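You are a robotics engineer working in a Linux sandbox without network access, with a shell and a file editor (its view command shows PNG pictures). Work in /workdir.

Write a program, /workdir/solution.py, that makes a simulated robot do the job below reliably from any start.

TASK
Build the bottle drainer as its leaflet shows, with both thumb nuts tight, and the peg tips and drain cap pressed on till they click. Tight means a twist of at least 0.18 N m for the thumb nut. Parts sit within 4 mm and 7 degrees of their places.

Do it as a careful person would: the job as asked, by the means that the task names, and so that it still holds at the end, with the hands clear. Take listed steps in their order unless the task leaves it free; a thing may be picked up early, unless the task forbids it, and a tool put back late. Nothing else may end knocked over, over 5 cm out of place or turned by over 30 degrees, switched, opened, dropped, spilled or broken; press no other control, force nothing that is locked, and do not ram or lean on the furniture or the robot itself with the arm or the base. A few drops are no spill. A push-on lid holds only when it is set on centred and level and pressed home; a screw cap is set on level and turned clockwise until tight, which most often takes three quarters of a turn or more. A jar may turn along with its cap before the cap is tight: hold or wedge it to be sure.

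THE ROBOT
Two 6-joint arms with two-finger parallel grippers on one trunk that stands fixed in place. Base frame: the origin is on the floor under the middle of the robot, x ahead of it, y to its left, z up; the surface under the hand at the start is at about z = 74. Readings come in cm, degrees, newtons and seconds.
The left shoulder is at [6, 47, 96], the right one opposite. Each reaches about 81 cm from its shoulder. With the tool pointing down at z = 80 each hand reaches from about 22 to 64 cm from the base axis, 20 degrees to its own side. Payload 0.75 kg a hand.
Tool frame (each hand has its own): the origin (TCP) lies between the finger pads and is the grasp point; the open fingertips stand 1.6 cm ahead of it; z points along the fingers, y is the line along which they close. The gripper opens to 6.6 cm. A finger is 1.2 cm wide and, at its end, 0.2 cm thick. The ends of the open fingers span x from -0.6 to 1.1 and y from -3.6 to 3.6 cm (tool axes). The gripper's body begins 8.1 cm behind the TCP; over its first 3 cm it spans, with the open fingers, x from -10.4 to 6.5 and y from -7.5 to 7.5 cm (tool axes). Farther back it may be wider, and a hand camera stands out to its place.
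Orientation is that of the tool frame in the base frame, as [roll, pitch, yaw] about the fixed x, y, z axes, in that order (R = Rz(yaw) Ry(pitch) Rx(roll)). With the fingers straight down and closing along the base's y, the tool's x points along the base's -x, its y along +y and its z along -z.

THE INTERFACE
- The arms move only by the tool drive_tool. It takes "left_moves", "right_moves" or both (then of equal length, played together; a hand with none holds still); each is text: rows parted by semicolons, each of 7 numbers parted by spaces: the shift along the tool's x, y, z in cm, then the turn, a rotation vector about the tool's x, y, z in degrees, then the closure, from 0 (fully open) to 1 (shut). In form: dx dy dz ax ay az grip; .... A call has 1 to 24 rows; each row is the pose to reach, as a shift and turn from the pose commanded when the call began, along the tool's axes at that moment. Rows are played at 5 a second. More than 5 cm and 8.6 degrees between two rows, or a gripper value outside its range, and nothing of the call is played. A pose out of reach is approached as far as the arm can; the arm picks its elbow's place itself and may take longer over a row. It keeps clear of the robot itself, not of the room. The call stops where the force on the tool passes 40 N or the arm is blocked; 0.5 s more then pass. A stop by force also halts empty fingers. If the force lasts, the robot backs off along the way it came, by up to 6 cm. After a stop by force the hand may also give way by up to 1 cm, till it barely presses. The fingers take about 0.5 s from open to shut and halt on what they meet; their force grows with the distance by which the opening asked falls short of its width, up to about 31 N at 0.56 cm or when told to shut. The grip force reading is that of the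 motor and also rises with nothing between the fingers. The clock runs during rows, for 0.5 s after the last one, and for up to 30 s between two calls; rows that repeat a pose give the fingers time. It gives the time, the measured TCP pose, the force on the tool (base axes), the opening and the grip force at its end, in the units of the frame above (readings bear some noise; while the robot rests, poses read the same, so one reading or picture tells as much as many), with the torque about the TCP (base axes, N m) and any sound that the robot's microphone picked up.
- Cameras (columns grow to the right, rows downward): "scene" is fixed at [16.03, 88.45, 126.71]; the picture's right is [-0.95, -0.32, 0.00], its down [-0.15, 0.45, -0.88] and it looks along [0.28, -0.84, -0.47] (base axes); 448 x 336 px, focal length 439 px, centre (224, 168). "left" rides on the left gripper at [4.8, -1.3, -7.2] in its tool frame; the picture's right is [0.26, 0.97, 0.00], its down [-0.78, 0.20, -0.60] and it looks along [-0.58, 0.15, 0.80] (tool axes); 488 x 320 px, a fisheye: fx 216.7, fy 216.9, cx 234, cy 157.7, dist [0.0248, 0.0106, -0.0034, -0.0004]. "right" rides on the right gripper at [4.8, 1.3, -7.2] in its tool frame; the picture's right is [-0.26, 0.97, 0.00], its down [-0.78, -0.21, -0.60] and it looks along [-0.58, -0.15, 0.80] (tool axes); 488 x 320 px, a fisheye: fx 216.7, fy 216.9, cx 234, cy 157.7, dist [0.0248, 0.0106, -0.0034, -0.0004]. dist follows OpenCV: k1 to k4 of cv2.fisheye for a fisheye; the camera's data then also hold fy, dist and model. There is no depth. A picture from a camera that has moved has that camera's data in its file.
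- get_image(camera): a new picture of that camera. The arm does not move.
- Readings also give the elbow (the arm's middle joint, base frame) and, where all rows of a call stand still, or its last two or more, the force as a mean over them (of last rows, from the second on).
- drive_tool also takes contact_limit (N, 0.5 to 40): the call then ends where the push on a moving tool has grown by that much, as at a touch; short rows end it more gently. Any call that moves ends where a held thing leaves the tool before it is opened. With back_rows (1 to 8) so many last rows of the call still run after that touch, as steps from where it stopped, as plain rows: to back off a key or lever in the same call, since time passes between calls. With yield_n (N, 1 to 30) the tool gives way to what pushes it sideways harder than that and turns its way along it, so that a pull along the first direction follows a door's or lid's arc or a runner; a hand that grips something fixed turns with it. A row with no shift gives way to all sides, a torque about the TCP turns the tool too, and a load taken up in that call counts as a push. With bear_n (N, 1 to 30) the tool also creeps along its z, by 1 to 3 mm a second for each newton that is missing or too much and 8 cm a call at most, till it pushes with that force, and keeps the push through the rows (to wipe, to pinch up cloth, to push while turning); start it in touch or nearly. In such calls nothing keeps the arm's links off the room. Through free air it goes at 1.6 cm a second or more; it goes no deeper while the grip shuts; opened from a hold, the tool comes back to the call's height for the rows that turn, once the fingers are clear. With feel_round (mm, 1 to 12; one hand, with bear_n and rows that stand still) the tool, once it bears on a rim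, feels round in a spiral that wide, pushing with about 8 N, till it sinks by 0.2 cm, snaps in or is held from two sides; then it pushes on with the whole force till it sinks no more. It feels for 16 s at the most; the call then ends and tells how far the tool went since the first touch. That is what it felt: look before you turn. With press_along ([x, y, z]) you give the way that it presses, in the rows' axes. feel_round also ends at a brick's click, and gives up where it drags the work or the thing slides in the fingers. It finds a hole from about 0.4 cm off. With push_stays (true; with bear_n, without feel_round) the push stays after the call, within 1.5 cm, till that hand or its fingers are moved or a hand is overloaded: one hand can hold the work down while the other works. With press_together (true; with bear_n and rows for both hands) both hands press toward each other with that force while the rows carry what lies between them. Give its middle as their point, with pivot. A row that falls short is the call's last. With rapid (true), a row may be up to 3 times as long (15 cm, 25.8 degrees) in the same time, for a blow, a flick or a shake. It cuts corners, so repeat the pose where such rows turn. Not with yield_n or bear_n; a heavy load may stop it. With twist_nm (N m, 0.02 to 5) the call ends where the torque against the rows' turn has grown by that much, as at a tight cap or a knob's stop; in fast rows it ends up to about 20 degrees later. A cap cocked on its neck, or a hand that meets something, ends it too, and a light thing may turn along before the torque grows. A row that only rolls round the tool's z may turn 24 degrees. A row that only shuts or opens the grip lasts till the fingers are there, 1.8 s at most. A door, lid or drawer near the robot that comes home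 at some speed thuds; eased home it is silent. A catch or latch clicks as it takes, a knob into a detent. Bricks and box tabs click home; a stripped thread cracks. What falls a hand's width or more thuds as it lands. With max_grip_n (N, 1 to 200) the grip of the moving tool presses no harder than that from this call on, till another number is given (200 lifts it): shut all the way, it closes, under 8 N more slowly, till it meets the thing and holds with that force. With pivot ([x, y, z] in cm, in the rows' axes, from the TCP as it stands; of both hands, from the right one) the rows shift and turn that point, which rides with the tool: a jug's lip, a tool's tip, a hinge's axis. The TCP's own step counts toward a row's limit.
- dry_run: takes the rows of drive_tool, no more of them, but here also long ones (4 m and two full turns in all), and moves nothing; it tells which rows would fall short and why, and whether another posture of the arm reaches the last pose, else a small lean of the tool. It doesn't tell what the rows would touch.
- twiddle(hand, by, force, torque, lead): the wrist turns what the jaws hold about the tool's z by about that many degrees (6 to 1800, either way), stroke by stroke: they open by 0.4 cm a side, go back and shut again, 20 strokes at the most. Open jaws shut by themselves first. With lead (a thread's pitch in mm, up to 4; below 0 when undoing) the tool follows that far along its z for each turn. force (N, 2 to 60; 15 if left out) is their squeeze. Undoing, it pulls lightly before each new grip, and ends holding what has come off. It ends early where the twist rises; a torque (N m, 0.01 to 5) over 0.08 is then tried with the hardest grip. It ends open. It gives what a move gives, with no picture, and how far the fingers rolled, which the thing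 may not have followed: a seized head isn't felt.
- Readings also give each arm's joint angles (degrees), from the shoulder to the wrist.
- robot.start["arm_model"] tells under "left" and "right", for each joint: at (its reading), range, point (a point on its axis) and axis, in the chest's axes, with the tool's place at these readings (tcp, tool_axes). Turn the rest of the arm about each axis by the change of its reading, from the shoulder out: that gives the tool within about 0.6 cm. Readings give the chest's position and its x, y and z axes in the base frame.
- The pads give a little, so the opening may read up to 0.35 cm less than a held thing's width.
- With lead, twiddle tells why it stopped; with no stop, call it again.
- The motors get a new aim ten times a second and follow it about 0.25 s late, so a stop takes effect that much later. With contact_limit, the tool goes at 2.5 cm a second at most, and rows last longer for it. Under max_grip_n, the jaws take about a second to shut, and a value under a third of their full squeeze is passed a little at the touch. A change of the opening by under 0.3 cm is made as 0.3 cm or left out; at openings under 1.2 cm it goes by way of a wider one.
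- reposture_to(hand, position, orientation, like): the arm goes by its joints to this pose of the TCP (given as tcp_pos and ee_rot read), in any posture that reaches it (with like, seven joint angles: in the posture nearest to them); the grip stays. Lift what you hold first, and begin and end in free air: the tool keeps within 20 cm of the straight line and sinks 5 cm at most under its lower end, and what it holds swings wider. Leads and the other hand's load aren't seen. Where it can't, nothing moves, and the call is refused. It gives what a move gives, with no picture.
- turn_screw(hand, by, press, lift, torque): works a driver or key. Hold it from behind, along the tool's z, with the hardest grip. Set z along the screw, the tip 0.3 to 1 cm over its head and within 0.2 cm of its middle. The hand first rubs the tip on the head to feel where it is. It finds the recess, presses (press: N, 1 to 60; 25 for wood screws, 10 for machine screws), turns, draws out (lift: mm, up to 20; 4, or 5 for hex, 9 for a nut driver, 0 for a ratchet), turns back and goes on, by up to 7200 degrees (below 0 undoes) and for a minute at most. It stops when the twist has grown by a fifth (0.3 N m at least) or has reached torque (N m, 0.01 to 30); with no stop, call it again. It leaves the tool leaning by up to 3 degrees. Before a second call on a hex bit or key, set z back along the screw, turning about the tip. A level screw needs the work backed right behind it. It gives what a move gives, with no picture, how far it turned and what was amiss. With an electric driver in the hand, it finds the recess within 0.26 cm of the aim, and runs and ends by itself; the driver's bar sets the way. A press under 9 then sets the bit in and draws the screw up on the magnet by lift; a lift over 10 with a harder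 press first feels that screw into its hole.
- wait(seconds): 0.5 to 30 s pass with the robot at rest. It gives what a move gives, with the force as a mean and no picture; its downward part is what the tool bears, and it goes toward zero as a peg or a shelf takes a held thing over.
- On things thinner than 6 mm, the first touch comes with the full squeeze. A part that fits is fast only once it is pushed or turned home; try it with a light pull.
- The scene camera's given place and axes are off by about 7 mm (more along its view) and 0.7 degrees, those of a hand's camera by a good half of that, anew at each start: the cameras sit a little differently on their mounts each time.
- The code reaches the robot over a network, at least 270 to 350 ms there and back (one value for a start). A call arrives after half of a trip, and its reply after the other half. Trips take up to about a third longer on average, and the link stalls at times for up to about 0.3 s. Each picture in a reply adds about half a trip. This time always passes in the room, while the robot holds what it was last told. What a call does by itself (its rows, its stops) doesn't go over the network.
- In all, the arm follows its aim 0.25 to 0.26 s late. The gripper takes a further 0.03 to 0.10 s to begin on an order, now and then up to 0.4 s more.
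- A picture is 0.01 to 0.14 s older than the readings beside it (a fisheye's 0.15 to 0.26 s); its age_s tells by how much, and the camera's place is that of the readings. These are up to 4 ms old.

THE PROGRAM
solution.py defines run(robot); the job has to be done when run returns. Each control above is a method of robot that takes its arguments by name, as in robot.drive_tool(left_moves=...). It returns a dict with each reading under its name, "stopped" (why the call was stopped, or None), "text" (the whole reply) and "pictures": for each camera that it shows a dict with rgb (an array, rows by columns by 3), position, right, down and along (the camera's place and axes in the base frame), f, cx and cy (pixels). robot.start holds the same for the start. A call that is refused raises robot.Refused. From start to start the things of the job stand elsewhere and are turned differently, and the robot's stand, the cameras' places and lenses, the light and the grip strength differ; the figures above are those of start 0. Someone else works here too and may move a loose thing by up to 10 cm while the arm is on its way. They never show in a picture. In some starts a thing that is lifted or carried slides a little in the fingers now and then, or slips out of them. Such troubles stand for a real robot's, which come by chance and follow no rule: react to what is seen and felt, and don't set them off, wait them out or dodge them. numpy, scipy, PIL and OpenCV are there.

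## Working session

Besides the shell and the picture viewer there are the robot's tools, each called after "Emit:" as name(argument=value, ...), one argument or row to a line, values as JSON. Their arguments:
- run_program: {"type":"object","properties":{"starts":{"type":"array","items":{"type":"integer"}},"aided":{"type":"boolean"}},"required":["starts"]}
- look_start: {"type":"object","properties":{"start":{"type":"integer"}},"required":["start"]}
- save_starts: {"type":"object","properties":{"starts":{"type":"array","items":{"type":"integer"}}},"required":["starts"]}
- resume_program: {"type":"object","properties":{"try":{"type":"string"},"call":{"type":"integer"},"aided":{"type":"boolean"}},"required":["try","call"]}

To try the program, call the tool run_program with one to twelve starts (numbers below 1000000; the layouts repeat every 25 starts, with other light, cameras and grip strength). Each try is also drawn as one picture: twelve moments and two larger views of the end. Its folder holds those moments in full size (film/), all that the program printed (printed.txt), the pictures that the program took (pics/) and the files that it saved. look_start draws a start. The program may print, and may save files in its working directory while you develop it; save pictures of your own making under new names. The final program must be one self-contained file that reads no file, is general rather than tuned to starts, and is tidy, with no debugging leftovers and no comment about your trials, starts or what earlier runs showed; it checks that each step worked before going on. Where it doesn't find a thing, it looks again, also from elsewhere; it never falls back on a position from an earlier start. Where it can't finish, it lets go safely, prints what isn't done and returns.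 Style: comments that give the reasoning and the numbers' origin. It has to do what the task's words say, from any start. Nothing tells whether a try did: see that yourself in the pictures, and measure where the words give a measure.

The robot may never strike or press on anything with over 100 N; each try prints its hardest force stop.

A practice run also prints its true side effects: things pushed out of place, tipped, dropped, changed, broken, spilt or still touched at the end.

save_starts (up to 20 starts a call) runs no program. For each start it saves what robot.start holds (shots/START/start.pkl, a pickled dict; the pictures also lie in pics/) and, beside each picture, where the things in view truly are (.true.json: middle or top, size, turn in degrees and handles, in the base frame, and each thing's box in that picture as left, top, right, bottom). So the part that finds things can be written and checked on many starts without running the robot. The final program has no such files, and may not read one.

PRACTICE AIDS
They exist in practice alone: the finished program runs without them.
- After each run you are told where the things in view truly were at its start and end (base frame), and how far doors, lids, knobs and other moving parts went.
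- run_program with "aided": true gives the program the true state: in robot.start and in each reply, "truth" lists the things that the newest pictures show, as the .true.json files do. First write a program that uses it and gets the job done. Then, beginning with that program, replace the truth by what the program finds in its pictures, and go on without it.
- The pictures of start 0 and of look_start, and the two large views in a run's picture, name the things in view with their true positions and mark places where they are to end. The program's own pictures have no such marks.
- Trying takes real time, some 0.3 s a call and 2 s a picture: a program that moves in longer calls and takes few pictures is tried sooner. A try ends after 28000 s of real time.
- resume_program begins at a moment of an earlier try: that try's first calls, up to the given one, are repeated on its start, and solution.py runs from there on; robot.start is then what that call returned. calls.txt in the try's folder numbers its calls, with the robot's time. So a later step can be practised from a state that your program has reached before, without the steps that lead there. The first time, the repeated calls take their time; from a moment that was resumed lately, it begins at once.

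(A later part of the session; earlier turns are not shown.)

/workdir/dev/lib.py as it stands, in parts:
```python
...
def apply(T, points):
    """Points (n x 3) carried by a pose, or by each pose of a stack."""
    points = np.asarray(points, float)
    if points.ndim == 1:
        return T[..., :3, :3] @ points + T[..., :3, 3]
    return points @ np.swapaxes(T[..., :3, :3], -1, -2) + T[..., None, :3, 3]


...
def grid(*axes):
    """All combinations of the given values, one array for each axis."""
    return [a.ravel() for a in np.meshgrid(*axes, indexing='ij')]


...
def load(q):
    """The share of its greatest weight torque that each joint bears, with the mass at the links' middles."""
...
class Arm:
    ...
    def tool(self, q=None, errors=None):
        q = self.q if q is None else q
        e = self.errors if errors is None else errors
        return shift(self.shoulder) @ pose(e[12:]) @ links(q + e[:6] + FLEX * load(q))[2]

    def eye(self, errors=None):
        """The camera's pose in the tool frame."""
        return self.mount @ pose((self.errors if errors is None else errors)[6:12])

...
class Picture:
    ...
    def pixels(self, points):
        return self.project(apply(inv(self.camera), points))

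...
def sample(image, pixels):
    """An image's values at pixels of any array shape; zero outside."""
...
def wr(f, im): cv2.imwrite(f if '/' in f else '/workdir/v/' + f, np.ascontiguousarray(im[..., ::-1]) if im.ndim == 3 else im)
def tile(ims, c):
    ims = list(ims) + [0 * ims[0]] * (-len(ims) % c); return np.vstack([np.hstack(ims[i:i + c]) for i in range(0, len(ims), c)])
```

Emit:
run_program(
  starts=[0,1,2,3,4,5,6,7,8,9,10,11],
  aided=true,
)

```text
start 0: the program ran to its end; ended at 196 s after 84 calls; force stops 0; side effects: none; picture: runs/007_start0/film.png
truly, at the start (base frame, cm): drainer base middle [49.4, 7.3, 76.2], turned 95.0 degrees; saucer hoop middle [56.4, 44.9, 78.9], turned 0.0 degrees; bottle peg middle [46.4, -16.2, 80.8], turned -90.0 degrees; saucer hoop middle [56.4, 40.7, 78.9], turned 0.0 degrees; bottle peg middle [46.3, -22.2, 80.8], turned -90.0 degrees; saucer hoop middle [56.4, 36.5, 78.9], turned 0.0 degrees; bottle peg middle [52.4, -16.2, 80.8], turned -90.0 degrees; saucer hoop middle [56.5, 31.2, 78.9], turned 0.0 degrees; bottle peg middle [52.3, -22.2, 80.8], turned -90.0 degrees; square post middle [58.4, -16.3, 82.9], turned -90.0 degrees; square post middle [58.3, -22.3, 82.9], turned -90.0 degrees; cross bar middle [26.3, -0.7, 74.5], turned 105.0 degrees; cutlery box middle [35.3, 33.7, 77.6], turned 103.0 degrees; cutlery divider middle [34.7, 43.2, 79.0], turned -104.0 degrees; peg tip middle [31.9, 26.1, 75.1], turned 131.0 degrees; peg tip middle [35.4, 13.7, 75.1], turned 157.0 degrees
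truly, at the end (base frame, cm): drainer base middle [49.4, 7.3, 76.2], turned 95.0 degrees; saucer hoop middle [56.4, 44.9, 78.9], turned 0.0 degrees; bottle peg middle [46.4, -16.2, 80.8], turned -90.0 degrees; saucer hoop middle [56.4, 40.7, 78.9], turned 0.0 degrees; bottle peg middle [46.3, -22.2, 80.8], turned -90.0 degrees; saucer hoop middle [56.4, 36.5, 78.9], turned 0.0 degrees; bottle peg middle [52.4, -16.2, 80.8], turned -90.0 degrees; saucer hoop middle [56.5, 31.2, 78.9], turned 0.0 degrees; bottle peg middle [52.3, -22.2, 80.8], turned -90.0 degrees; square post middle [58.4, -16.3, 82.9], turned -90.0 degrees; square post middle [58.3, -22.3, 82.9], turned -90.0 degrees; cross bar middle [26.3, -0.7, 74.5], turned 105.0 degrees; cutlery box middle [35.3, 33.7, 77.6], turned 103.0 degrees; cutlery divider middle [34.7, 43.2, 79.0], turned -104.0 degrees; peg tip middle [31.9, 26.1, 75.1], turned 131.0 degrees; peg tip middle [35.4, 13.7, 75.1], turned 157.0 degrees
T 4407 252 cpu 15

start 1: the program ran to its end; ended at 289 s after 126 calls; force stops 0; side effects: none; picture: runs/007_start1/film.png
truly, at the start (base frame, cm): drainer base middle [56.9, 7.3, 76.2], turned -88.0 degrees; saucer hoop middle [61.4, 40.9, 78.9], turned -1.0 degrees; bottle peg middle [50.8, -14.4, 80.8], turned -85.0 degrees; saucer hoop middle [61.3, 36.7, 78.9], turned -1.0 degrees; bottle peg middle [51.3, -20.3, 80.8], turned -85.0 degrees; saucer hoop middle [61.2, 32.5, 78.9], turned -1.0 degrees; bottle peg middle [56.8, -13.9, 80.8], turned -85.0 degrees; saucer hoop middle [61.1, 27.2, 78.9], turned -1.0 degrees; bottle peg middle [57.3, -19.8, 80.8], turned -85.0 degrees; square post middle [62.8, -13.3, 82.9], turned -85.0 degrees;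 square post middle [63.3, -19.3, 82.9], turned -85.0 degrees; cross bar middle [33.7, 14.5, 74.5], turned -97.0 degrees; cutlery box middle [31.8, 35.7, 77.6], turned -57.0 degrees; cutlery divider middle [42.5, 30.1, 79.0], turned -114.0 degrees; peg tip middle [34.2, -4.6, 75.1], turned 95.0 degrees; peg tip middle [49.2, 28.6, 75.1], turned -131.0 degrees
truly, at the end (base frame, cm): drainer base middle [56.9, 7.3, 76.2], turned -88.0 degrees; saucer hoop middle [61.4, 40.9, 78.9], turned -1.0 degrees; bottle peg middle [50.8, -14.4, 80.8], turned -85.0 degrees; saucer hoop middle [61.3, 36.7, 78.9], turned -1.0 degrees; bottle peg middle [51.3, -20.3, 80.8], turned -85.0 degrees; saucer hoop middle [61.2, 32.5, 78.9], turned -1.0 degrees; bottle peg middle [56.8, -13.9, 80.8], turned -85.0 degrees; saucer hoop middle [61.1, 27.2, 78.9], turned -1.0 degrees; bottle peg middle [57.3, -19.8, 80.8], turned -85.0 degrees; square post middle [62.8, -13.3, 82.9], turned -85.0 degrees; square post middle [63.3, -19.3, 82.9], turned -85.0 degrees; cross bar middle [33.7, 14.5, 74.5], turned -97.0 degrees; cutlery box middle [31.8, 35.7, 77.6], turned -57.0 degrees; cutlery divider middle [42.5, 30.1, 79.0], turned -114.0 degrees; peg tip middle [34.2, -4.6, 75.1], turned 95.0 degrees; peg tip middle [49.2, 28.6, 75.1], turned -131.0 degrees
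T 4405 349 cpu 16

start 2: the program ran to its end; ended at 278 s after 126 calls; force stops 0; side effects: none; picture: runs/007_start2/film.png
truly, at the start (base frame, cm): drainer base middle [58.6, 7.8, 76.2], turned -90.0 degrees; saucer hoop middle [63.6, 42.5, 78.9], turned 24.0 degrees; bottle peg middle [47.9, -14.0, 80.8], turned -88.0 degrees; saucer hoop middle [65.3, 38.6, 78.9], turned 24.0 degrees; bottle peg middle [48.1, -20.0, 80.8], turned -88.0 degrees; saucer hoop middle [67.0, 34.8, 78.9], turned 24.0 degrees; bottle peg middle [53.9, -13.8, 80.8], turned -88.0 degrees; saucer hoop middle [69.2, 30.0, 78.9], turned 24.0 degrees; bottle peg middle [54.1, -19.8, 80.8], turned -88.0 degrees; square post middle [59.9, -13.6, 82.9], turned -88.0 degrees; square post middle [60.1, -19.6, 82.9], turned -88.0 degrees; cross bar middle [37.3, 13.1, 74.5], turned -89.0 degrees; cutlery box middle [47.1, 32.8, 77.6], turned 175.0 degrees; cutlery divider middle [48.6, 42.1, 79.0], turned -112.0 degrees; peg tip middle [44.0, 19.1, 75.1], turned 126.0 degrees; peg tip middle [43.8, 5.0, 75.1], turned -43.0 degrees
truly, at the end (base frame, cm): drainer base middle [58.6, 7.8, 76.2], turned -90.0 degrees; saucer hoop middle [63.6, 42.5, 78.9], turned 24.0 degrees; bottle peg middle [47.9, -14.0, 80.8], turned -88.0 degrees; saucer hoop middle [65.3, 38.6, 78.9], turned 24.0 degrees; bottle peg middle [48.1, -20.0, 80.8], turned -88.0 degrees; saucer hoop middle [67.0, 34.8, 78.9], turned 24.0 degrees; bottle peg middle [53.9, -13.8, 80.8], turned -88.0 degrees; saucer hoop middle [69.2, 30.0, 78.9], turned 24.0 degrees; bottle peg middle [54.1, -19.8, 80.8], turned -88.0 degrees; square post middle [59.9, -13.6, 82.9], turned -88.0 degrees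; square post middle [60.1, -19.6, 82.9], turned -88.0 degrees; cross bar middle [37.3, 13.1, 74.5], turned -89.0 degrees; cutlery box middle [47.1, 32.8, 77.6], turned 175.0 degrees; cutlery divider middle [48.6, 42.1, 79.0], turned -112.0 degrees; peg tip middle [44.0, 19.1, 75.1], turned 126.0 degrees; peg tip middle [43.8, 5.0, 75.1], turned -43.0 degrees
T 4438 326 cpu 16

start 3: the program ran to its end; ended at 203 s after 87 calls; force stops 0; side effects: none; picture: runs/007_start3/film.png
truly, at the start (base frame, cm): drainer base middle [63.2, -6.3, 76.2], turned -85.0 degrees; saucer hoop middle [61.8, 28.2, 78.9], turned 19.0 degrees; bottle peg middle [47.7, -31.6, 80.8], turned -78.0 degrees; saucer hoop middle [63.2, 24.3, 78.9], turned 19.0 degrees; bottle peg middle [49.0, -37.5, 80.8], turned -78.0 degrees; saucer hoop middle [64.5, 20.3, 78.9], turned 19.0 degrees; bottle peg middle [53.6, -30.3, 80.8], turned -78.0 degrees; saucer hoop middle [66.3, 15.3, 78.9], turned 19.0 degrees; bottle peg middle [54.9, -36.2, 80.8], turned -78.0 degrees; square post middle [59.4, -29.1, 82.9], turned -78.0 degrees; square post middle [60.7, -34.9, 82.9], turned -78.0 degrees; cross bar middle [37.0, 2.1, 74.5], turned -84.0 degrees; cutlery box middle [46.8, 17.3, 77.6], turned 36.0 degrees; cutlery divider middle [44.1, 26.7, 79.0], turned -90.0 degrees; peg tip middle [38.1, 19.0, 75.1], turned -118.0 degrees; peg tip middle [37.2, -22.8, 75.1], turned 60.0 degrees
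truly, at the end (base frame, cm): drainer base middle [63.2, -6.3, 76.2], turned -85.0 degrees; saucer hoop middle [61.8, 28.2, 78.9], turned 19.0 degrees; bottle peg middle [47.7, -31.6, 80.8], turned -78.0 degrees; saucer hoop middle [63.2, 24.3, 78.9], turned 19.0 degrees; bottle peg middle [49.0, -37.5, 80.8], turned -78.0 degrees; saucer hoop middle [64.5, 20.3, 78.9], turned 19.0 degrees; bottle peg middle [53.6, -30.3, 80.8], turned -78.0 degrees; saucer hoop middle [66.3, 15.3, 78.9], turned 19.0 degrees; bottle peg middle [54.9, -36.2, 80.8], turned -78.0 degrees; square post middle [59.4, -29.1, 82.9], turned -78.0 degrees; square post middle [60.7, -34.9, 82.9], turned -78.0 degrees; cross bar middle [37.0, 2.1, 74.5], turned -84.0 degrees; cutlery box middle [46.8, 17.3, 77.6], turned 36.0 degrees; cutlery divider middle [44.1, 26.7, 79.0], turned -90.0 degrees; peg tip middle [38.1, 19.0, 75.1], turned -118.0 degrees; peg tip middle [37.2, -22.8, 75.1], turned 60.0 degrees
T 4473 244 cpu 15

start 4: the program ran to its end; ended at 243 s after 106 calls; force stops 0; side effects: none; picture: runs/007_start4/film.png
truly, at the start (base frame, cm): drainer base middle [58.6, 5.8, 76.2], turned -91.0 degrees; saucer hoop middle [60.8, 39.4, 78.9], turned 5.0 degrees; bottle peg middle [51.7, -17.4, 80.8], turned -94.0 degrees; saucer hoop middle [61.1, 35.2, 78.9], turned 5.0 degrees; bottle peg middle [51.4, -23.4, 80.8], turned -94.0 degrees; saucer hoop middle [61.5, 31.0, 78.9], turned 5.0 degrees; bottle peg middle [57.7, -17.8, 80.8], turned -94.0 degrees; saucer hoop middle [61.9, 25.8, 78.9], turned 5.0 degrees; bottle peg middle [57.3, -23.8, 80.8], turned -94.0 degrees; square post middle [63.7, -18.2, 82.9], turned -94.0 degrees;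 square post middle [63.3, -24.2, 82.9], turned -94.0 degrees; cross bar middle [35.0, 0.4, 74.5], turned -93.0 degrees; cutlery box middle [42.2, 28.2, 77.6], turned -88.0 degrees; cutlery divider middle [49.4, 36.4, 79.0], turned -72.0 degrees; peg tip middle [34.2, 29.4, 75.1], turned -90.0 degrees; peg tip middle [51.2, 29.1, 75.1], turned -34.0 degrees
truly, at the end (base frame, cm): drainer base middle [51.8, 7.0, 76.2], turned -88.0 degrees; saucer hoop middle [60.8, 39.4, 78.9], turned 5.0 degrees; bottle peg middle [51.7, -17.4, 80.8], turned -94.0 degrees; saucer hoop middle [61.1, 35.2, 78.9], turned 5.0 degrees; bottle peg middle [51.4, -23.4, 80.8], turned -94.0 degrees; saucer hoop middle [61.5, 31.0, 78.9], turned 5.0 degrees; bottle peg middle [57.7, -17.8, 80.8], turned -94.0 degrees; saucer hoop middle [61.9, 25.8, 78.9], turned 5.0 degrees; bottle peg middle [57.3, -23.8, 80.8], turned -94.0 degrees; square post middle [63.7, -18.2, 82.9], turned -94.0 degrees; square post middle [63.3, -24.2, 82.9], turned -94.0 degrees; cross bar middle [35.0, 0.4, 74.5], turned -93.0 degrees; cutlery box middle [42.2, 28.2, 77.6], turned -88.0 degrees; cutlery divider middle [49.4, 36.4, 79.0], turned -72.0 degrees; peg tip middle [34.2, 29.4, 75.1], turned -90.0 degrees; peg tip middle [51.2, 29.1, 75.1], turned -34.0 degrees
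T 4480 293 cpu 16

start 5: the program ran to its end; ended at 242 s after 106 calls; force stops 0; side effects: none; picture: runs/007_start5/film.png
truly, at the start (base frame, cm): drainer base middle [58.4, 5.4, 76.2], turned -95.0 degrees; saucer hoop middle [55.7, 39.9, 78.9], turned -4.0 degrees; bottle peg middle [54.2, -18.1, 80.8], turned -114.0 degrees; saucer hoop middle [55.4, 35.7, 78.9], turned -4.0 degrees; bottle peg middle [51.7, -23.5, 80.8], turned -114.0 degrees; saucer hoop middle [55.2, 31.5, 78.9], turned -4.0 degrees; bottle peg middle [59.7, -20.5, 80.8], turned -114.0 degrees; saucer hoop middle [54.8, 26.3, 78.9], turned -4.0 degrees; bottle peg middle [57.2, -26.0, 80.8], turned -114.0 degrees; square post middle [65.1, -23.0, 82.9], turned -114.0 degrees; square post middle [62.7, -28.5, 82.9], turned -114.0 degrees; cross bar middle [32.5, 4.5, 74.5], turned -90.0 degrees; cutlery box middle [33.1, 36.7, 77.6], turned 53.0 degrees; cutlery divider middle [43.7, 30.7, 79.0], turned -105.0 degrees; peg tip middle [43.8, 16.9, 75.1], turned 4.0 degrees; peg tip middle [40.3, 20.7, 75.1], turned 162.0 degrees
truly, at the end (base frame, cm): drainer base middle [51.7, 6.6, 76.2], turned -90.0 degrees; saucer hoop middle [55.7, 39.9, 78.9], turned -4.0 degrees; bottle peg middle [54.2, -18.1, 80.8], turned -114.0 degrees; saucer hoop middle [55.4, 35.7, 78.9], turned -4.0 degrees; bottle peg middle [51.7, -23.5, 80.8], turned -114.0 degrees; saucer hoop middle [55.2, 31.5, 78.9], turned -4.0 degrees; bottle peg middle [59.7, -20.5, 80.8], turned -114.0 degrees; saucer hoop middle [54.8, 26.3, 78.9], turned -4.0 degrees; bottle peg middle [57.2, -26.0, 80.8], turned -114.0 degrees; square post middle [65.1, -23.0, 82.9], turned -114.0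 degrees; square post middle [62.7, -28.5, 82.9], turned -114.0 degrees; cross bar middle [32.5, 4.5, 74.5], turned -90.0 degrees; cutlery box middle [33.1, 36.7, 77.6], turned 53.0 degrees; cutlery divider middle [43.7, 30.7, 79.0], turned -105.0 degrees; peg tip middle [40.7, 16.9, 75.1], turned 0.0 degrees; peg tip middle [40.3, 20.7, 75.1], turned 162.0 degrees
T 4405 313 cpu 15

start 6: the program ran to its end; ended at 197 s after 83 calls; force stops 0; side effects: none; picture: runs/007_start6/film.png
truly, at the start (base frame, cm): drainer base middle [49.3, 13.8, 76.2], turned -88.0 degrees; saucer hoop middle [57.9, 49.6, 78.9], turned 3.0 degrees; bottle peg middle [44.2, -10.4, 80.8], turned -88.0 degrees; saucer hoop middle [58.1, 45.4, 78.9], turned 3.0 degrees; bottle peg middle [44.4, -16.4, 80.8], turned -88.0 degrees; saucer hoop middle [58.3, 41.2, 78.9], turned 3.0 degrees; bottle peg middle [50.2, -10.1, 80.8], turned -88.0 degrees; saucer hoop middle [58.6, 35.9, 78.9], turned 3.0 degrees; bottle peg middle [50.4, -16.1, 80.8], turned -88.0 degrees; square post middle [56.2, -9.9, 82.9], turned -88.0 degrees; square post middle [56.4, -15.9, 82.9], turned -88.0 degrees; cross bar middle [25.3, 9.5, 74.5], turned -86.0 degrees; cutlery box middle [38.3, 37.3, 77.6], turned -71.0 degrees; cutlery divider middle [39.0, 47.5, 79.0], turned -107.0 degrees; peg tip middle [27.3, 47.6, 75.1], turned -139.0 degrees; peg tip middle [29.0, 38.6, 75.1], turned 0.0 degrees
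truly, at the end (base frame, cm): drainer base middle [49.3, 13.8, 76.2], turned -88.0 degrees; saucer hoop middle [57.9, 49.6, 78.9], turned 3.0 degrees; bottle peg middle [44.2, -10.4, 80.8], turned -88.0 degrees; saucer hoop middle [58.1, 45.4, 78.9], turned 3.0 degrees; bottle peg middle [44.4, -16.4, 80.8], turned -88.0 degrees; saucer hoop middle [58.3, 41.2, 78.9], turned 3.0 degrees; bottle peg middle [50.2, -10.1, 80.8], turned -88.0 degrees; saucer hoop middle [58.6, 35.9, 78.9], turned 3.0 degrees; bottle peg middle [50.4, -16.1, 80.8], turned -88.0 degrees; square post middle [56.2, -9.9, 82.9], turned -88.0 degrees; square post middle [56.4, -15.9, 82.9], turned -88.0 degrees; cross bar middle [25.3, 9.5, 74.5], turned -86.0 degrees; cutlery box middle [38.3, 37.3, 77.6], turned -71.0 degrees; cutlery divider middle [39.0, 47.5, 79.0], turned -107.0 degrees; peg tip middle [63.0, 27.2, 75.1], turned -24.0 degrees; peg tip middle [31.7, 8.8, 75.1], turned -96.0 degrees
T 4442 240 cpu 15

start 7: the program ran to its end; ended at 209 s after 88 calls; force stops 0; side effects: none; picture: runs/007_start7/film.png
truly, at the start (base frame, cm): drainer base middle [50.3, 3.4, 76.2], turned -97.0 degrees; saucer hoop middle [54.7, 40.0, 78.9], turned 1.0 degrees; bottle peg middle [54.6, -21.7, 80.8], turned -86.0 degrees; saucer hoop middle [54.7, 35.8, 78.9], turned 1.0 degrees; bottle peg middle [55.0, -27.7, 80.8], turned -86.0 degrees; saucer hoop middle [54.8, 31.6, 78.9], turned 1.0 degrees; bottle peg middle [60.6, -21.3, 80.8], turned -86.0 degrees; saucer hoop middle [54.8, 26.4, 78.9], turned 1.0 degrees; bottle peg middle [61.0, -27.3, 80.8], turned -86.0 degrees; square post middle [66.6, -20.9, 82.9], turned -86.0 degrees; square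 post middle [67.0, -26.9, 82.9], turned -86.0 degrees; cross bar middle [33.6, 9.0, 74.5], turned -88.0 degrees; cutlery box middle [33.3, 32.3, 77.6], turned -108.0 degrees; cutlery divider middle [44.1, 30.9, 79.0], turned -88.0 degrees; peg tip middle [28.0, 15.4, 75.1], turned 99.0 degrees; peg tip middle [29.3, 21.6, 75.1], turned -68.0 degrees
truly, at the end (base frame, cm): drainer base middle [50.3, 3.4, 76.2], turned -97.0 degrees; saucer hoop middle [54.7, 40.0, 78.9], turned 1.0 degrees; bottle peg middle [54.6, -21.7, 80.8], turned -86.0 degrees; saucer hoop middle [54.7, 35.8, 78.9], turned 1.0 degrees; bottle peg middle [55.0, -27.7, 80.8], turned -86.0 degrees; saucer hoop middle [54.8, 31.6, 78.9], turned 1.0 degrees; bottle peg middle [60.6, -21.3, 80.8], turned -86.0 degrees; saucer hoop middle [54.8, 26.4, 78.9], turned 1.0 degrees; bottle peg middle [61.0, -27.3, 80.8], turned -86.0 degrees; square post middle [66.6, -20.9, 82.9], turned -86.0 degrees; square post middle [67.0, -26.9, 82.9], turned -86.0 degrees; cross bar middle [33.6, 9.0, 74.5], turned -88.0 degrees; cutlery box middle [33.3, 32.3, 77.6], turned -108.0 degrees; cutlery divider middle [44.1, 30.9, 79.0], turned -88.0 degrees; peg tip middle [28.0, 15.4, 75.1], turned 99.0 degrees; peg tip middle [29.3, 21.6, 75.1], turned -68.0 degrees
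T 4407 264 cpu 16

start 8: the program ran to its end; ended at 204 s after 87 calls; force stops 0; side effects: none; picture: runs/007_start8/film.png
truly, at the start (base frame, cm): drainer base middle [57.8, 3.6, 76.2], turned 98.0 degrees; saucer hoop middle [56.8, 40.4, 78.9], turned -1.0 degrees; bottle peg middle [52.8, -18.9, 80.8], turned -107.0 degrees; saucer hoop middle [56.7, 36.2, 78.9], turned -1.0 degrees; bottle peg middle [51.1, -24.7, 80.8], turned -107.0 degrees; saucer hoop middle [56.7, 32.0, 78.9], turned -1.0 degrees; bottle peg middle [58.5, -20.7, 80.8], turned -107.0 degrees; saucer hoop middle [56.6, 26.7, 78.9], turned -1.0 degrees; bottle peg middle [56.8, -26.4, 80.8], turned -107.0 degrees; square post middle [64.3, -22.4, 82.9], turned -107.0 degrees; square post middle [62.6, -28.1, 82.9], turned -107.0 degrees; cross bar middle [29.6, 9.4, 74.5], turned -91.0 degrees; cutlery box middle [39.9, 26.9, 77.6], turned -86.0 degrees; cutlery divider middle [38.3, 38.6, 79.0], turned -97.0 degrees; peg tip middle [40.0, 20.4, 75.1], turned 140.0 degrees; peg tip middle [40.4, -5.0, 75.1], turned -163.0 degrees
truly, at the end (base frame, cm): drainer base middle [57.8, 3.6, 76.2], turned 98.0 degrees; saucer hoop middle [56.8, 40.4, 78.9], turned -1.0 degrees; bottle peg middle [52.8, -18.9, 80.8], turned -107.0 degrees; saucer hoop middle [56.7, 36.2, 78.9], turned -1.0 degrees; bottle peg middle [51.1, -24.7, 80.8], turned -107.0 degrees; saucer hoop middle [56.7, 32.0, 78.9], turned -1.0 degrees; bottle peg middle [58.5, -20.7, 80.8], turned -107.0 degrees; saucer hoop middle [56.6, 26.7, 78.9], turned -1.0 degrees; bottle peg middle [56.8, -26.4, 80.8], turned -107.0 degrees; square post middle [64.3, -22.4, 82.9], turned -107.0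 degrees; square post middle [62.6, -28.1, 82.9], turned -107.0 degrees; cross bar middle [29.6, 9.4, 74.5], turned -91.0 degrees; cutlery box middle [39.9, 26.9, 77.6], turned -86.0 degrees; cutlery divider middle [38.3, 38.6, 79.0], turned -97.0 degrees; peg tip middle [40.0, 20.4, 75.1], turned 140.0 degrees; peg tip middle [40.4, -5.0, 75.1], turned -163.0 degrees
T 4440 252 cpu 15

start 9: the program ran to its end; ended at 200 s after 84 calls; force stops 0; side effects: none; picture: runs/007_start9/film.png
truly, at the start (base frame, cm): drainer base middle [48.3, -0.7, 76.2], turned -89.0 degrees; saucer hoop middle [58.0, 35.4, 78.9], turned -2.0 degrees; bottle peg middle [43.6, -23.4, 80.8], turned -110.0 degrees; saucer hoop middle [57.8, 31.2, 78.9], turned -2.0 degrees; bottle peg middle [41.6, -29.1, 80.8], turned -110.0 degrees; saucer hoop middle [57.7, 27.0, 78.9], turned -2.0 degrees; bottle peg middle [49.3, -25.4, 80.8], turned -110.0 degrees; saucer hoop middle [57.4, 21.7, 78.9], turned -2.0 degrees; bottle peg middle [47.3, -31.1, 80.8], turned -110.0 degrees; square post middle [54.9, -27.5, 82.9], turned -110.0 degrees; square post middle [52.9, -33.1, 82.9], turned -110.0 degrees; cross bar middle [28.2, -6.4, 74.5], turned 99.0 degrees; cutlery box middle [39.4, 22.8, 77.6], turned -39.0 degrees; cutlery divider middle [44.2, 33.0, 79.0], turned -72.0 degrees; peg tip middle [31.8, 11.5, 75.1], turned -8.0 degrees; peg tip middle [29.6, 21.1, 75.1], turned -169.0 degrees
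truly, at the end (base frame, cm): drainer base middle [48.3, -0.7, 76.2], turned -89.0 degrees; saucer hoop middle [58.0, 35.4, 78.9], turned -2.0 degrees; bottle peg middle [43.6, -23.4, 80.8], turned -110.0 degrees; saucer hoop middle [57.8, 31.2, 78.9], turned -2.0 degrees; bottle peg middle [41.6, -29.1, 80.8], turned -110.0 degrees; saucer hoop middle [57.7, 27.0, 78.9], turned -2.0 degrees; bottle peg middle [49.3, -25.4, 80.8], turned -110.0 degrees; saucer hoop middle [57.4, 21.7, 78.9], turned -2.0 degrees; bottle peg middle [47.3, -31.1, 80.8], turned -110.0 degrees; square post middle [54.9, -27.5, 82.9], turned -110.0 degrees; square post middle [52.9, -33.1, 82.9], turned -110.0 degrees; cross bar middle [28.2, -6.4, 74.5], turned 99.0 degrees; cutlery box middle [39.4, 22.8, 77.6], turned -39.0 degrees; cutlery divider middle [44.2, 33.0, 79.0], turned -72.0 degrees; peg tip middle [31.8, 11.5, 75.1], turned -8.0 degrees; peg tip middle [29.6, 21.1, 75.1], turned -169.0 degrees
T 4479 242 cpu 15

start 10: the program ran to its end; ended at 236 s after 106 calls; force stops 0; side effects: none; picture: runs/007_start10/film.png
truly, at the start (base frame, cm): drainer base middle [55.8, 3.7, 76.2], turned -86.0 degrees; saucer hoop middle [61.8, 39.9, 78.9], turned -5.0 degrees; bottle peg middle [54.5, -21.7, 80.8], turned -85.0 degrees; saucer hoop middle [61.4, 35.7, 78.9], turned -5.0 degrees; bottle peg middle [55.0, -27.7, 80.8], turned -85.0 degrees; saucer hoop middle [61.1, 31.5, 78.9], turned -5.0 degrees; bottle peg middle [60.4, -21.2, 80.8], turned -85.0 degrees; saucer hoop middle [60.6, 26.2, 78.9], turned -5.0 degrees; bottle peg middle [61.0, -27.1, 80.8], turned -85.0 degrees; square post middle [66.4, -20.6, 82.9], turned -85.0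 degrees; square post middle [67.0, -26.6, 82.9], turned -85.0 degrees; cross bar middle [32.5, 4.5, 74.5], turned -90.0 degrees; cutlery box middle [38.3, 12.9, 77.6], turned 180.0 degrees; cutlery divider middle [34.8, 24.8, 79.0], turned -86.0 degrees; peg tip middle [38.0, 37.9, 75.1], turned 39.0 degrees; peg tip middle [47.2, 25.2, 75.1], turned -141.0 degrees
truly, at the end (base frame, cm): drainer base middle [49.4, 4.4, 76.2], turned -89.0 degrees; saucer hoop middle [61.8, 39.9, 78.9], turned -5.0 degrees; bottle peg middle [54.5, -21.7, 80.8], turned -85.0 degrees; saucer hoop middle [61.4, 35.7, 78.9], turned -5.0 degrees; bottle peg middle [55.0, -27.7, 80.8], turned -85.0 degrees; saucer hoop middle [61.1, 31.5, 78.9], turned -5.0 degrees; bottle peg middle [60.4, -21.2, 80.8], turned -85.0 degrees; saucer hoop middle [60.6, 26.2, 78.9], turned -5.0 degrees; bottle peg middle [61.0, -27.1, 80.8], turned -85.0 degrees; square post middle [66.4, -20.6, 82.9], turned -85.0 degrees; square post middle [67.0, -26.6, 82.9], turned -85.0 degrees; cross bar middle [32.5, 4.5, 74.5], turned -90.0 degrees; cutlery box middle [36.7, 12.9, 77.6], turned -179.0 degrees; cutlery divider middle [34.8, 24.8, 79.0], turned -86.0 degrees; peg tip middle [38.0, 37.9, 75.1], turned 39.0 degrees; peg tip middle [47.2, 25.2, 75.1], turned -141.0 degrees
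T 4441 297 cpu 15

start 11: the program ran to its end; ended at 208 s after 87 calls; force stops 0; side effects: none; picture: runs/007_start11/film.png
truly, at the start (base frame, cm): drainer base middle [52.3, 13.2, 76.2], turned -85.0 degrees; saucer hoop middle [55.1, 48.0, 78.9], turned -4.0 degrees; bottle peg middle [46.4, -8.7, 80.8], turned -106.0 degrees; saucer hoop middle [54.8, 43.9, 78.9], turned -4.0 degrees; bottle peg middle [44.7, -14.5, 80.8], turned -106.0 degrees; saucer hoop middle [54.6, 39.7, 78.9], turned -4.0 degrees; bottle peg middle [52.2, -10.4, 80.8], turned -106.0 degrees; saucer hoop middle [54.2, 34.4, 78.9], turned -4.0 degrees; bottle peg middle [50.5, -16.2, 80.8], turned -106.0 degrees; square post middle [57.9, -12.1, 82.9], turned -106.0 degrees; square post middle [56.3, -17.9, 82.9], turned -106.0 degrees; cross bar middle [24.9, 6.9, 74.5], turned 92.0 degrees; cutlery box middle [32.7, 33.8, 77.6], turned -151.0 degrees; cutlery divider middle [38.1, 43.8, 79.0], turned -124.0 degrees; peg tip middle [30.4, 12.2, 75.1], turned -135.0 degrees; peg tip middle [35.5, 0.8, 75.1], turned 154.0 degrees
truly, at the end (base frame, cm): drainer base middle [52.3, 13.2, 76.2], turned -85.0 degrees; saucer hoop middle [55.1, 48.0, 78.9], turned -4.0 degrees; bottle peg middle [46.4, -8.7, 80.8], turned -106.0 degrees; saucer hoop middle [54.8, 43.9, 78.9], turned -4.0 degrees; bottle peg middle [44.7, -14.5, 80.8], turned -106.0 degrees; saucer hoop middle [54.6, 39.7, 78.9], turned -4.0 degrees; bottle peg middle [52.2, -10.4, 80.8], turned -106.0 degrees; saucer hoop middle [54.2, 34.4, 78.9], turned -4.0 degrees; bottle peg middle [50.5, -16.2, 80.8], turned -106.0 degrees; square post middle [57.9, -12.1, 82.9], turned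 -106.0 degrees; square post middle [56.3, -17.9, 82.9], turned -106.0 degrees; cross bar middle [24.9, 6.9, 74.5], turned 92.0 degrees; cutlery box middle [32.7, 33.8, 77.6], turned -151.0 degrees; cutlery divider middle [38.1, 43.8, 79.0], turned -124.0 degrees; peg tip middle [30.4, 12.2, 75.1], turned -135.0 degrees; peg tip middle [35.5, 0.8, 75.1], turned 154.0 degrees
T 4476 250 cpu 16
```

```bash
cd /workdir; cut -c1-200 runs/007_start4/out.txt; grep -h '!\|REFUSED' runs/007_*/out.txt | cut -c1-220 | head; free -m
```

```text
[9 20s c2] spot 0.79
[9 20s c4] spot 0.80
[9 20s c5] spot 0.76
[11 30s c5] (-4, 10) err [ 0.12 -0.03 -0.37 -0.15  0.53 -0.18] fit 0.80 [ 0.13 -0.21 -0.06 -0.18 -0.07 -0.04]
[13 33s c5] (-24, 12) err [ 0.06  0.06 -0.02  0.11 -0.12  0.12] fit 0.75 [ 0.04 -0.2  -0.16 -0.2   0.19  0.2 ]
[15 38s c5] (-22, 36) err [-0.06 -0.35  0.12  0.15 -0.12 -0.07] fit 0.60 [ 0.38  0.09 -0.17  0.02 -0.17  0.17]
[17 43s c6] (0, 34) err [-0.03  0.11 -0.44  0.03  0.27 -0.16] fit 0.71 [ 0.42  0.18 -0.21  0.31 -0.28 -0.11]
[19 48s c6] (12, 30) err [-0.04  0.03 -0.5   0.01  0.14  0.24] fit 0.86 [-0.    0.09  0.28  0.37 -0.14 -0.02]
[21 51s c6] (12, 8) err [-0.09 -0.08  0.59  0.12 -0.32 -0.12] fit 0.84 [ 0.03 -0.17 -0.08 -0.07 -0.05 -0.08]
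[23 56s c6] (-5, 8) err [ 0.07 -0.   -0.28 -0.21  0.31  0.12] fit 0.69 [-0.01 -0.01 -0.12  0.37 -0.07 -0.03]
[25 61s c6] (-12, 4) err [-0.02 -0.43  0.43 -0.02 -0.31  0.07] fit 0.75 [ 0.    0.06 -0.04  0.07  0.03  0.01]
[27 65s c6] (-26, 14) err [ 0.11 -0.14 -0.01 -0.12 -0.15  0.14] fit 0.67 [ 0.23  0.07 -0.09  0.   -0.34 -0.06]
[29 69s c6] (-20, 36) err [-0.15 -0.45 -0.01  0.    0.06  0.19] fit 0.40135735 [-0.4  -0.06  3.18 -1.41 -0.84 -0.92]
[31 72s c7] (-4, 30) err [-0.12  0.33  0.01  0.15  0.04 -0.3 ] fit 0.75 [ 0.05 -0.16  0.3   0.   -0.29 -0.05]
[33 77s c7] (6, 32) err [ 0.08 -0.09 -0.12 -0.21  0.07  0.25] fit 0 [ 0.  0.  0.  0. -0. -0.]
[36 84s c7] (-5, 8) err [-0.11 -0.04 -0.24  0.25 -0.06 -0.28] fit 0.72 [ 0.25 -0.06  0.14  0.08 -0.29 -0.06]
[39 92s c7] (-14, 20) err [ 0.05  0.22 -0.25  0.06  0.1  -0.01] fit 0.82 [ 0.01 -0.09 -0.07 -0.24  0.04 -0.12]
[41 96s c7] (-4, 10) err [-0.02 -0.03 -0.36  0.2   0.05 -0.07] fit 0.89 [ 0.06 -0.1  -0.07 -0.21 -0.04 -0.09]
[43 99s c7] (10, 6) err [ 0.05  0.18 -0.81  0.02  0.46  0.18] fit 0.87 [ 0.07 -0.   -0.03 -0.02 -0.07 -0.01]
[45 106s c8] [-0.   -0.11  0.17 -2.36 -0.72 -1.11  0.37  0.13  1.7  -0.23  0.46  0.27  0.    0.   -0.02 -0.13 -0.37 -0.  ] [array([ 57.94,   4.96, -92.27])]
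[52 123s c10] spot 0.69
[52 123s c11] spot 0.76
[52 123s c13] spot 0.68
[54 132s c13] (-4, 10) err [ 0.05 -0.4  -0.15 -0.08 -0.25  0.05] fit 0.81 [-0.16 -0.1  -0.16 -0.21  0.26  0.11]
[56 136s c13] (-24, 12) err [ 0.02  0.49 -0.62 -0.21  0.36  0.02] fit 0.76 [ 0.04 -0.25  0.23 -0.26 -0.19 -0.27]
[58 140s c13] (-22, 36) err [-0.11  0.   -0.25  0.02  0.25  0.  ] fit 0.48 [-0.25 -0.2   0.2  -0.29 -0.   -0.11]
[60 144s c13] (0, 34) err [-0.14 -0.07 -0.06  0.07  0.05 -0.22] fit 0.49 [ 0.02 -0.13 -0.06 -0.01 -0.18  0.01]
[62 149s c13] (12, 30) err [-0.02 -0.34  0.26  0.22 -0.4  -0.08] fit 0.72 [ 0.04  0.2   0.13  0.14  0.06 -0.15]
[64 152s c14] (12, 8) err [-0.01 -0.05  0.37  0.08 -0.19 -0.17] fit 0.81 [ 0.01 -0.01  0.03  0.05  0.02 -0.14]
[66 158s c14] (-5, 8) err [ 0.11 -0.02  0.   -0.2  -0.32  0.29] fit 0.63 [ 0.01  0.17  0.06  0.37 -0.01  0.22]
[68 162s c14] (-12, 4) err [-0.06 -0.02 -0.23  0.15  0.24  0.  ] fit 0.75 [-0.05  0.02  0.08  0.06  0.03  0.08]
[70 165s c14] (-26, 14) err [-0.03  0.09 -0.1  -0.13 -0.17 -0.13] fit 0.57 [-0.34 -0.28  0.22 -0.48  0.34 -0.05]
[72 169s c14] (-20, 36) err [-0.13 -0.11 -0.22  0.1   0.1  -0.21] fit 0.60 [ 2.35 -1.67 -1.36 -1.65 -2.86  0.23]
[74 172s c14] (-4, 30) err [ 0.    0.16 -0.01 -0.03  0.11 -0.27] fit 0.56 [-0.11 -0.04  0.45  0.34  0.41  0.24]
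[76 177s c15] (6, 32) err [-0.09 -0.19  0.07 -0.1  -0.04 -0.06] fit 0 [ 0.  0.  0. -0.  0. -0.]
[78 183s c15] (-5, 8) err [-0.12  0.1  -0.07  0.21  0.06 -0.28] fit 0.61 [-0.02 -0.18 -0.02 -0.1   0.16 -0.15]
[81 190s c15] (-14, 20) err [ 0.03  0.   -0.24 -0.15  0.35  0.04] fit 0.83 [-0.02 -0.04  0.07 -0.08  0.09  0.04]
[83 194s c15] (-4, 10) err [-0.04 -0.37  0.23 -0.02 -0.19 -0.22] fit 0.86 [-0.09 -0.16 -0.08 -0.33  0.17  0.04]
[85 198s c15] (10, 6) err [ 0.   -0.17 -0.23 -0.24  0.17  0.19] fit 0.85 [-0.09 -0.1  -0.04 -0.22  0.17  0.01]
[87 205s c15] [-0.03  0.18 -0.72  1.98 -2.84 -0.72 -0.09 -0.11  0.06  0.   -0.12 -0.09 -0.01 -0.06  0.12  0.15 -0.1  -0.  ] [array([ 59.07,   6.43, -90.73])]
[90 216s c15] at 12 [-0.41 -0.28 -0.02] [ 0.07 -0.14  0.35] [ 3.8 -4.8  4.1]
[92 218s c15] shut 2.04 [-2.5   2.23  5.17]
[94 220s c15] drag [0.56 0.2  0.25] [ 25.4 -21.   -6.2] 2.04
[95 222s c15] drag [0.93 0.42 0.27] [ 25.9 -17.8  -6.4] 2.04
[96 224s c15] drag [1.09 0.67 0.26] [ 25.6 -16.4  -4.7] 2.04
[97 226s c15] drag [1.14 0.77 0.28] [12.  -3.6 -3.7] 2.04
[98 228s c15] drag [1.24 0.79 0.3 ] [ 23.  -15.   -5.7] 2.03
[99 230s c15] drag [1.28 0.84 0.32] [11.4 -4.  -9.6] 2.02
[100 232s c15] drag [1.2  0.76 0.34] [ 4.9  3.1 -1.5] 2.02
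[101 234s c15] drag [1.36 0.78 0.35] [ 19.6 -12.1  -7.6] 2.00
               total        used        free      shared  buff/cache   available
Mem:            3984         350        3264          13         594        3634
Swap:              0           0           0
```

```bash
cd /workdir; cat > t9.py <<'E'
import sys; sys.path.insert(0,'dev')
from lib import *
arms,pics,S,st=pickle.load(open('runs/007_start1/data.pkl','rb'))
G=[p for p in pics if p.tag=='grip']
gam=lambda im:(255*(im/255.)**.6).astype(np.uint8)
wr('a.png',tile([cv2.resize(gam(p.rgb[:220,130:370][::-1,::-1]),None,fx=1.6,fy=1.6,interpolation=cv2.INTER_CUBIC) for p in G[:8]+G[8::2]],4))
E
python t9.py
```

```text
(no output)
```

View /workdir/v/a.png

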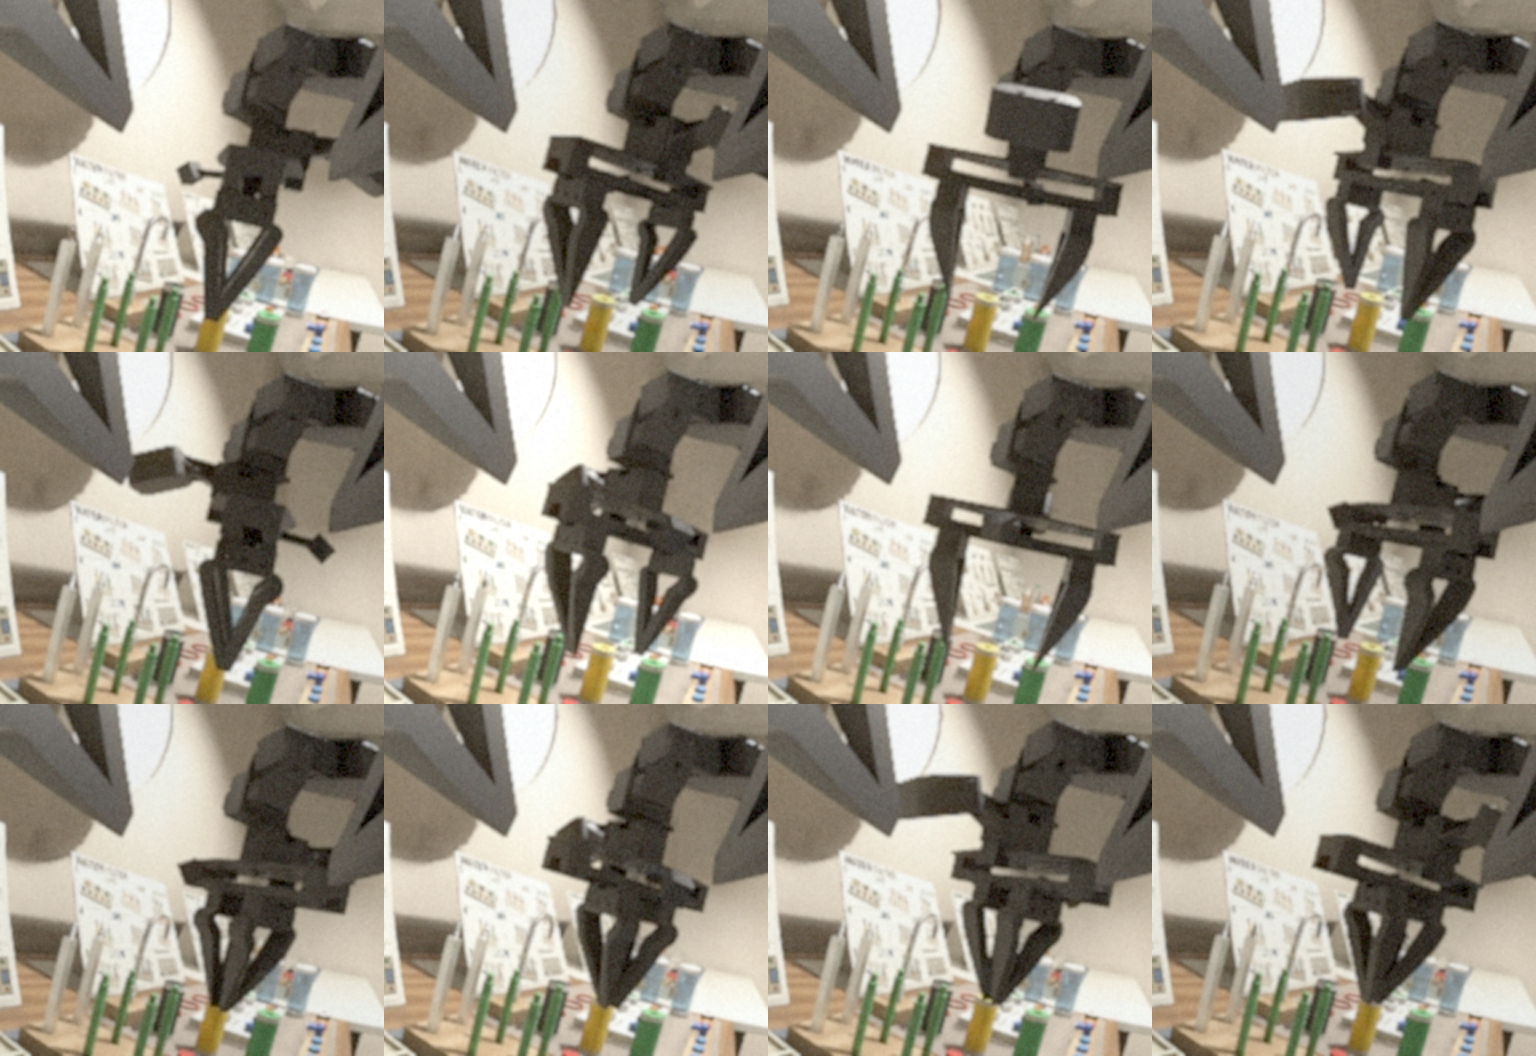

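```bash
cd /workdir; cat > t9.py <<'E'
import sys; sys.path.insert(0,'dev')
from lib import *
arms,pics,S,st=pickle.load(open('runs/007_start1/data.pkl','rb'))
G=[p for p in pics if p.tag=='grip'][:8]
h=.15; ax=[np.arange(-14,10,h),np.arange(-10,10,h),np.arange(-22,3,h)]
P=np.stack(grid(*ax),-1); V=np.zeros(len(P),np.float32)
for p in G:
    T=arms[1].tool(p.other[0]); p.camera=p.arm.tool(p.q)@p.arm.eye()
    V=np.maximum(V,sample(p.rgb.max(2).astype(np.float32),p.pixels(apply(T,P))))
V=V.reshape([len(a) for a in ax])
def show(M,ra,ca,k=4):
    im=cv2.cvtColor(cv2.resize(np.clip(M*1.3,0,255).astype(np.uint8),None,fx=k,fy=k,interpolation=cv2.INTER_CUBIC),cv2.COLOR_GRAY2RGB)
    for v in range(int(ra[0]),int(ra[-1])+1,2):
        y=int((v-ra[0])/h*k+k/2); im[y,::3]=(255,0,0); cv2.putText(im,str(v),(0,y),0,.4,(0,0,255))
    for v in range(int(ca[0]),int(ca[-1])+1,2):
        x=int((v-ca[0])/h*k+k/2); im[::3,x]=(255,0,0); cv2.putText(im,str(v),(x,12),0,.4,(0,0,255))
    return im
A=np.hstack([show(V.min(1).T,ax[2],ax[0]),show(V.min(0).T,ax[2],ax[1])])
B=np.hstack([show(V[:,:,(ax[2]>a)&(ax[2]<b)].min(2),ax[0],ax[1],2) for a,b in[(-2,3),(-6,-4),(-11,-7),(-18,-11.5)]])
wr('a.png',np.vstack([A,np.pad(B,((0,0),(0,A.shape[1]-B.shape[1]),(0,0)))]))
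E
python t9.py; grep -h 'shut\|drag\| at ' runs/007_start{5,10}/out.txt
```

```text
[90 214s c15] at 12 [-0.42 -0.47 -0.12] [ 0.15 -0.14  0.56] [ 4.4 -4.9  4. ]
[92 216s c15] shut 2.06 [10.3  -9.7   7.97]
[94 219s c15] drag [0.83 0.07 0.48] [ 28.6 -23.1  -4.1] 2.06
[95 221s c15] drag [1.14 0.33 0.51] [ 20.5 -11.7  -5.7] 2.06
[96 223s c15] drag [1.28 0.52 0.51] [ 27.6 -18.2  -4.8] 2.06
[97 225s c15] drag [1.22 0.68 0.54] [ 26.  -16.5  -4.6] 2.06
[98 227s c15] drag [1.24 0.73 0.56] [ 9.  -0.4 -8.5] 2.06
[99 229s c15] drag [1.66 0.73 0.55] [ 24.7 -15.9  -6.3] 2.06
[100 232s c15] drag [1.66 0.78 0.57] [ 24.1 -13.6  -4.1] 2.03
[101 234s c15] drag [1.62 0.73 0.57] [ 23.2 -12.7  -2.6] 2.03
[90 209s c15] at 12 [-0.15 -0.26  0.06] [ 0.11 -0.03  0.39] [ 1.3 -1.2  3.5]
[92 211s c15] shut 2.05 [-12.56  13.08   4.17]
[94 213s c15] drag [0.68 0.25 0.18] [ 22.2 -19.4  -5.3] 2.01
[95 215s c15] drag [1.08 0.57 0.19] [ 21.5 -16.9  -4.7] 1.98
[96 217s c15] drag [1.33 0.81 0.19] [ 22.9 -15.5  -5. ] 1.98
[97 219s c15] drag [1.45 0.9  0.2 ] [ 22.  -13.2  -4.3] 1.98
[98 221s c15] drag [1.5  0.99 0.2 ] [ 21.4 -12.4  -5.1] 1.98
[99 223s c15] drag [1.65 1.   0.21] [19.4 -8.9 -5.8] 1.98
[100 226s c15] drag [1.7  1.02 0.23] [ 19.7 -11.2  -3.8] 1.98
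[101 228s c15] drag [1.65 1.02 0.22] [19.  -8.5 -3.8] 1.98
```

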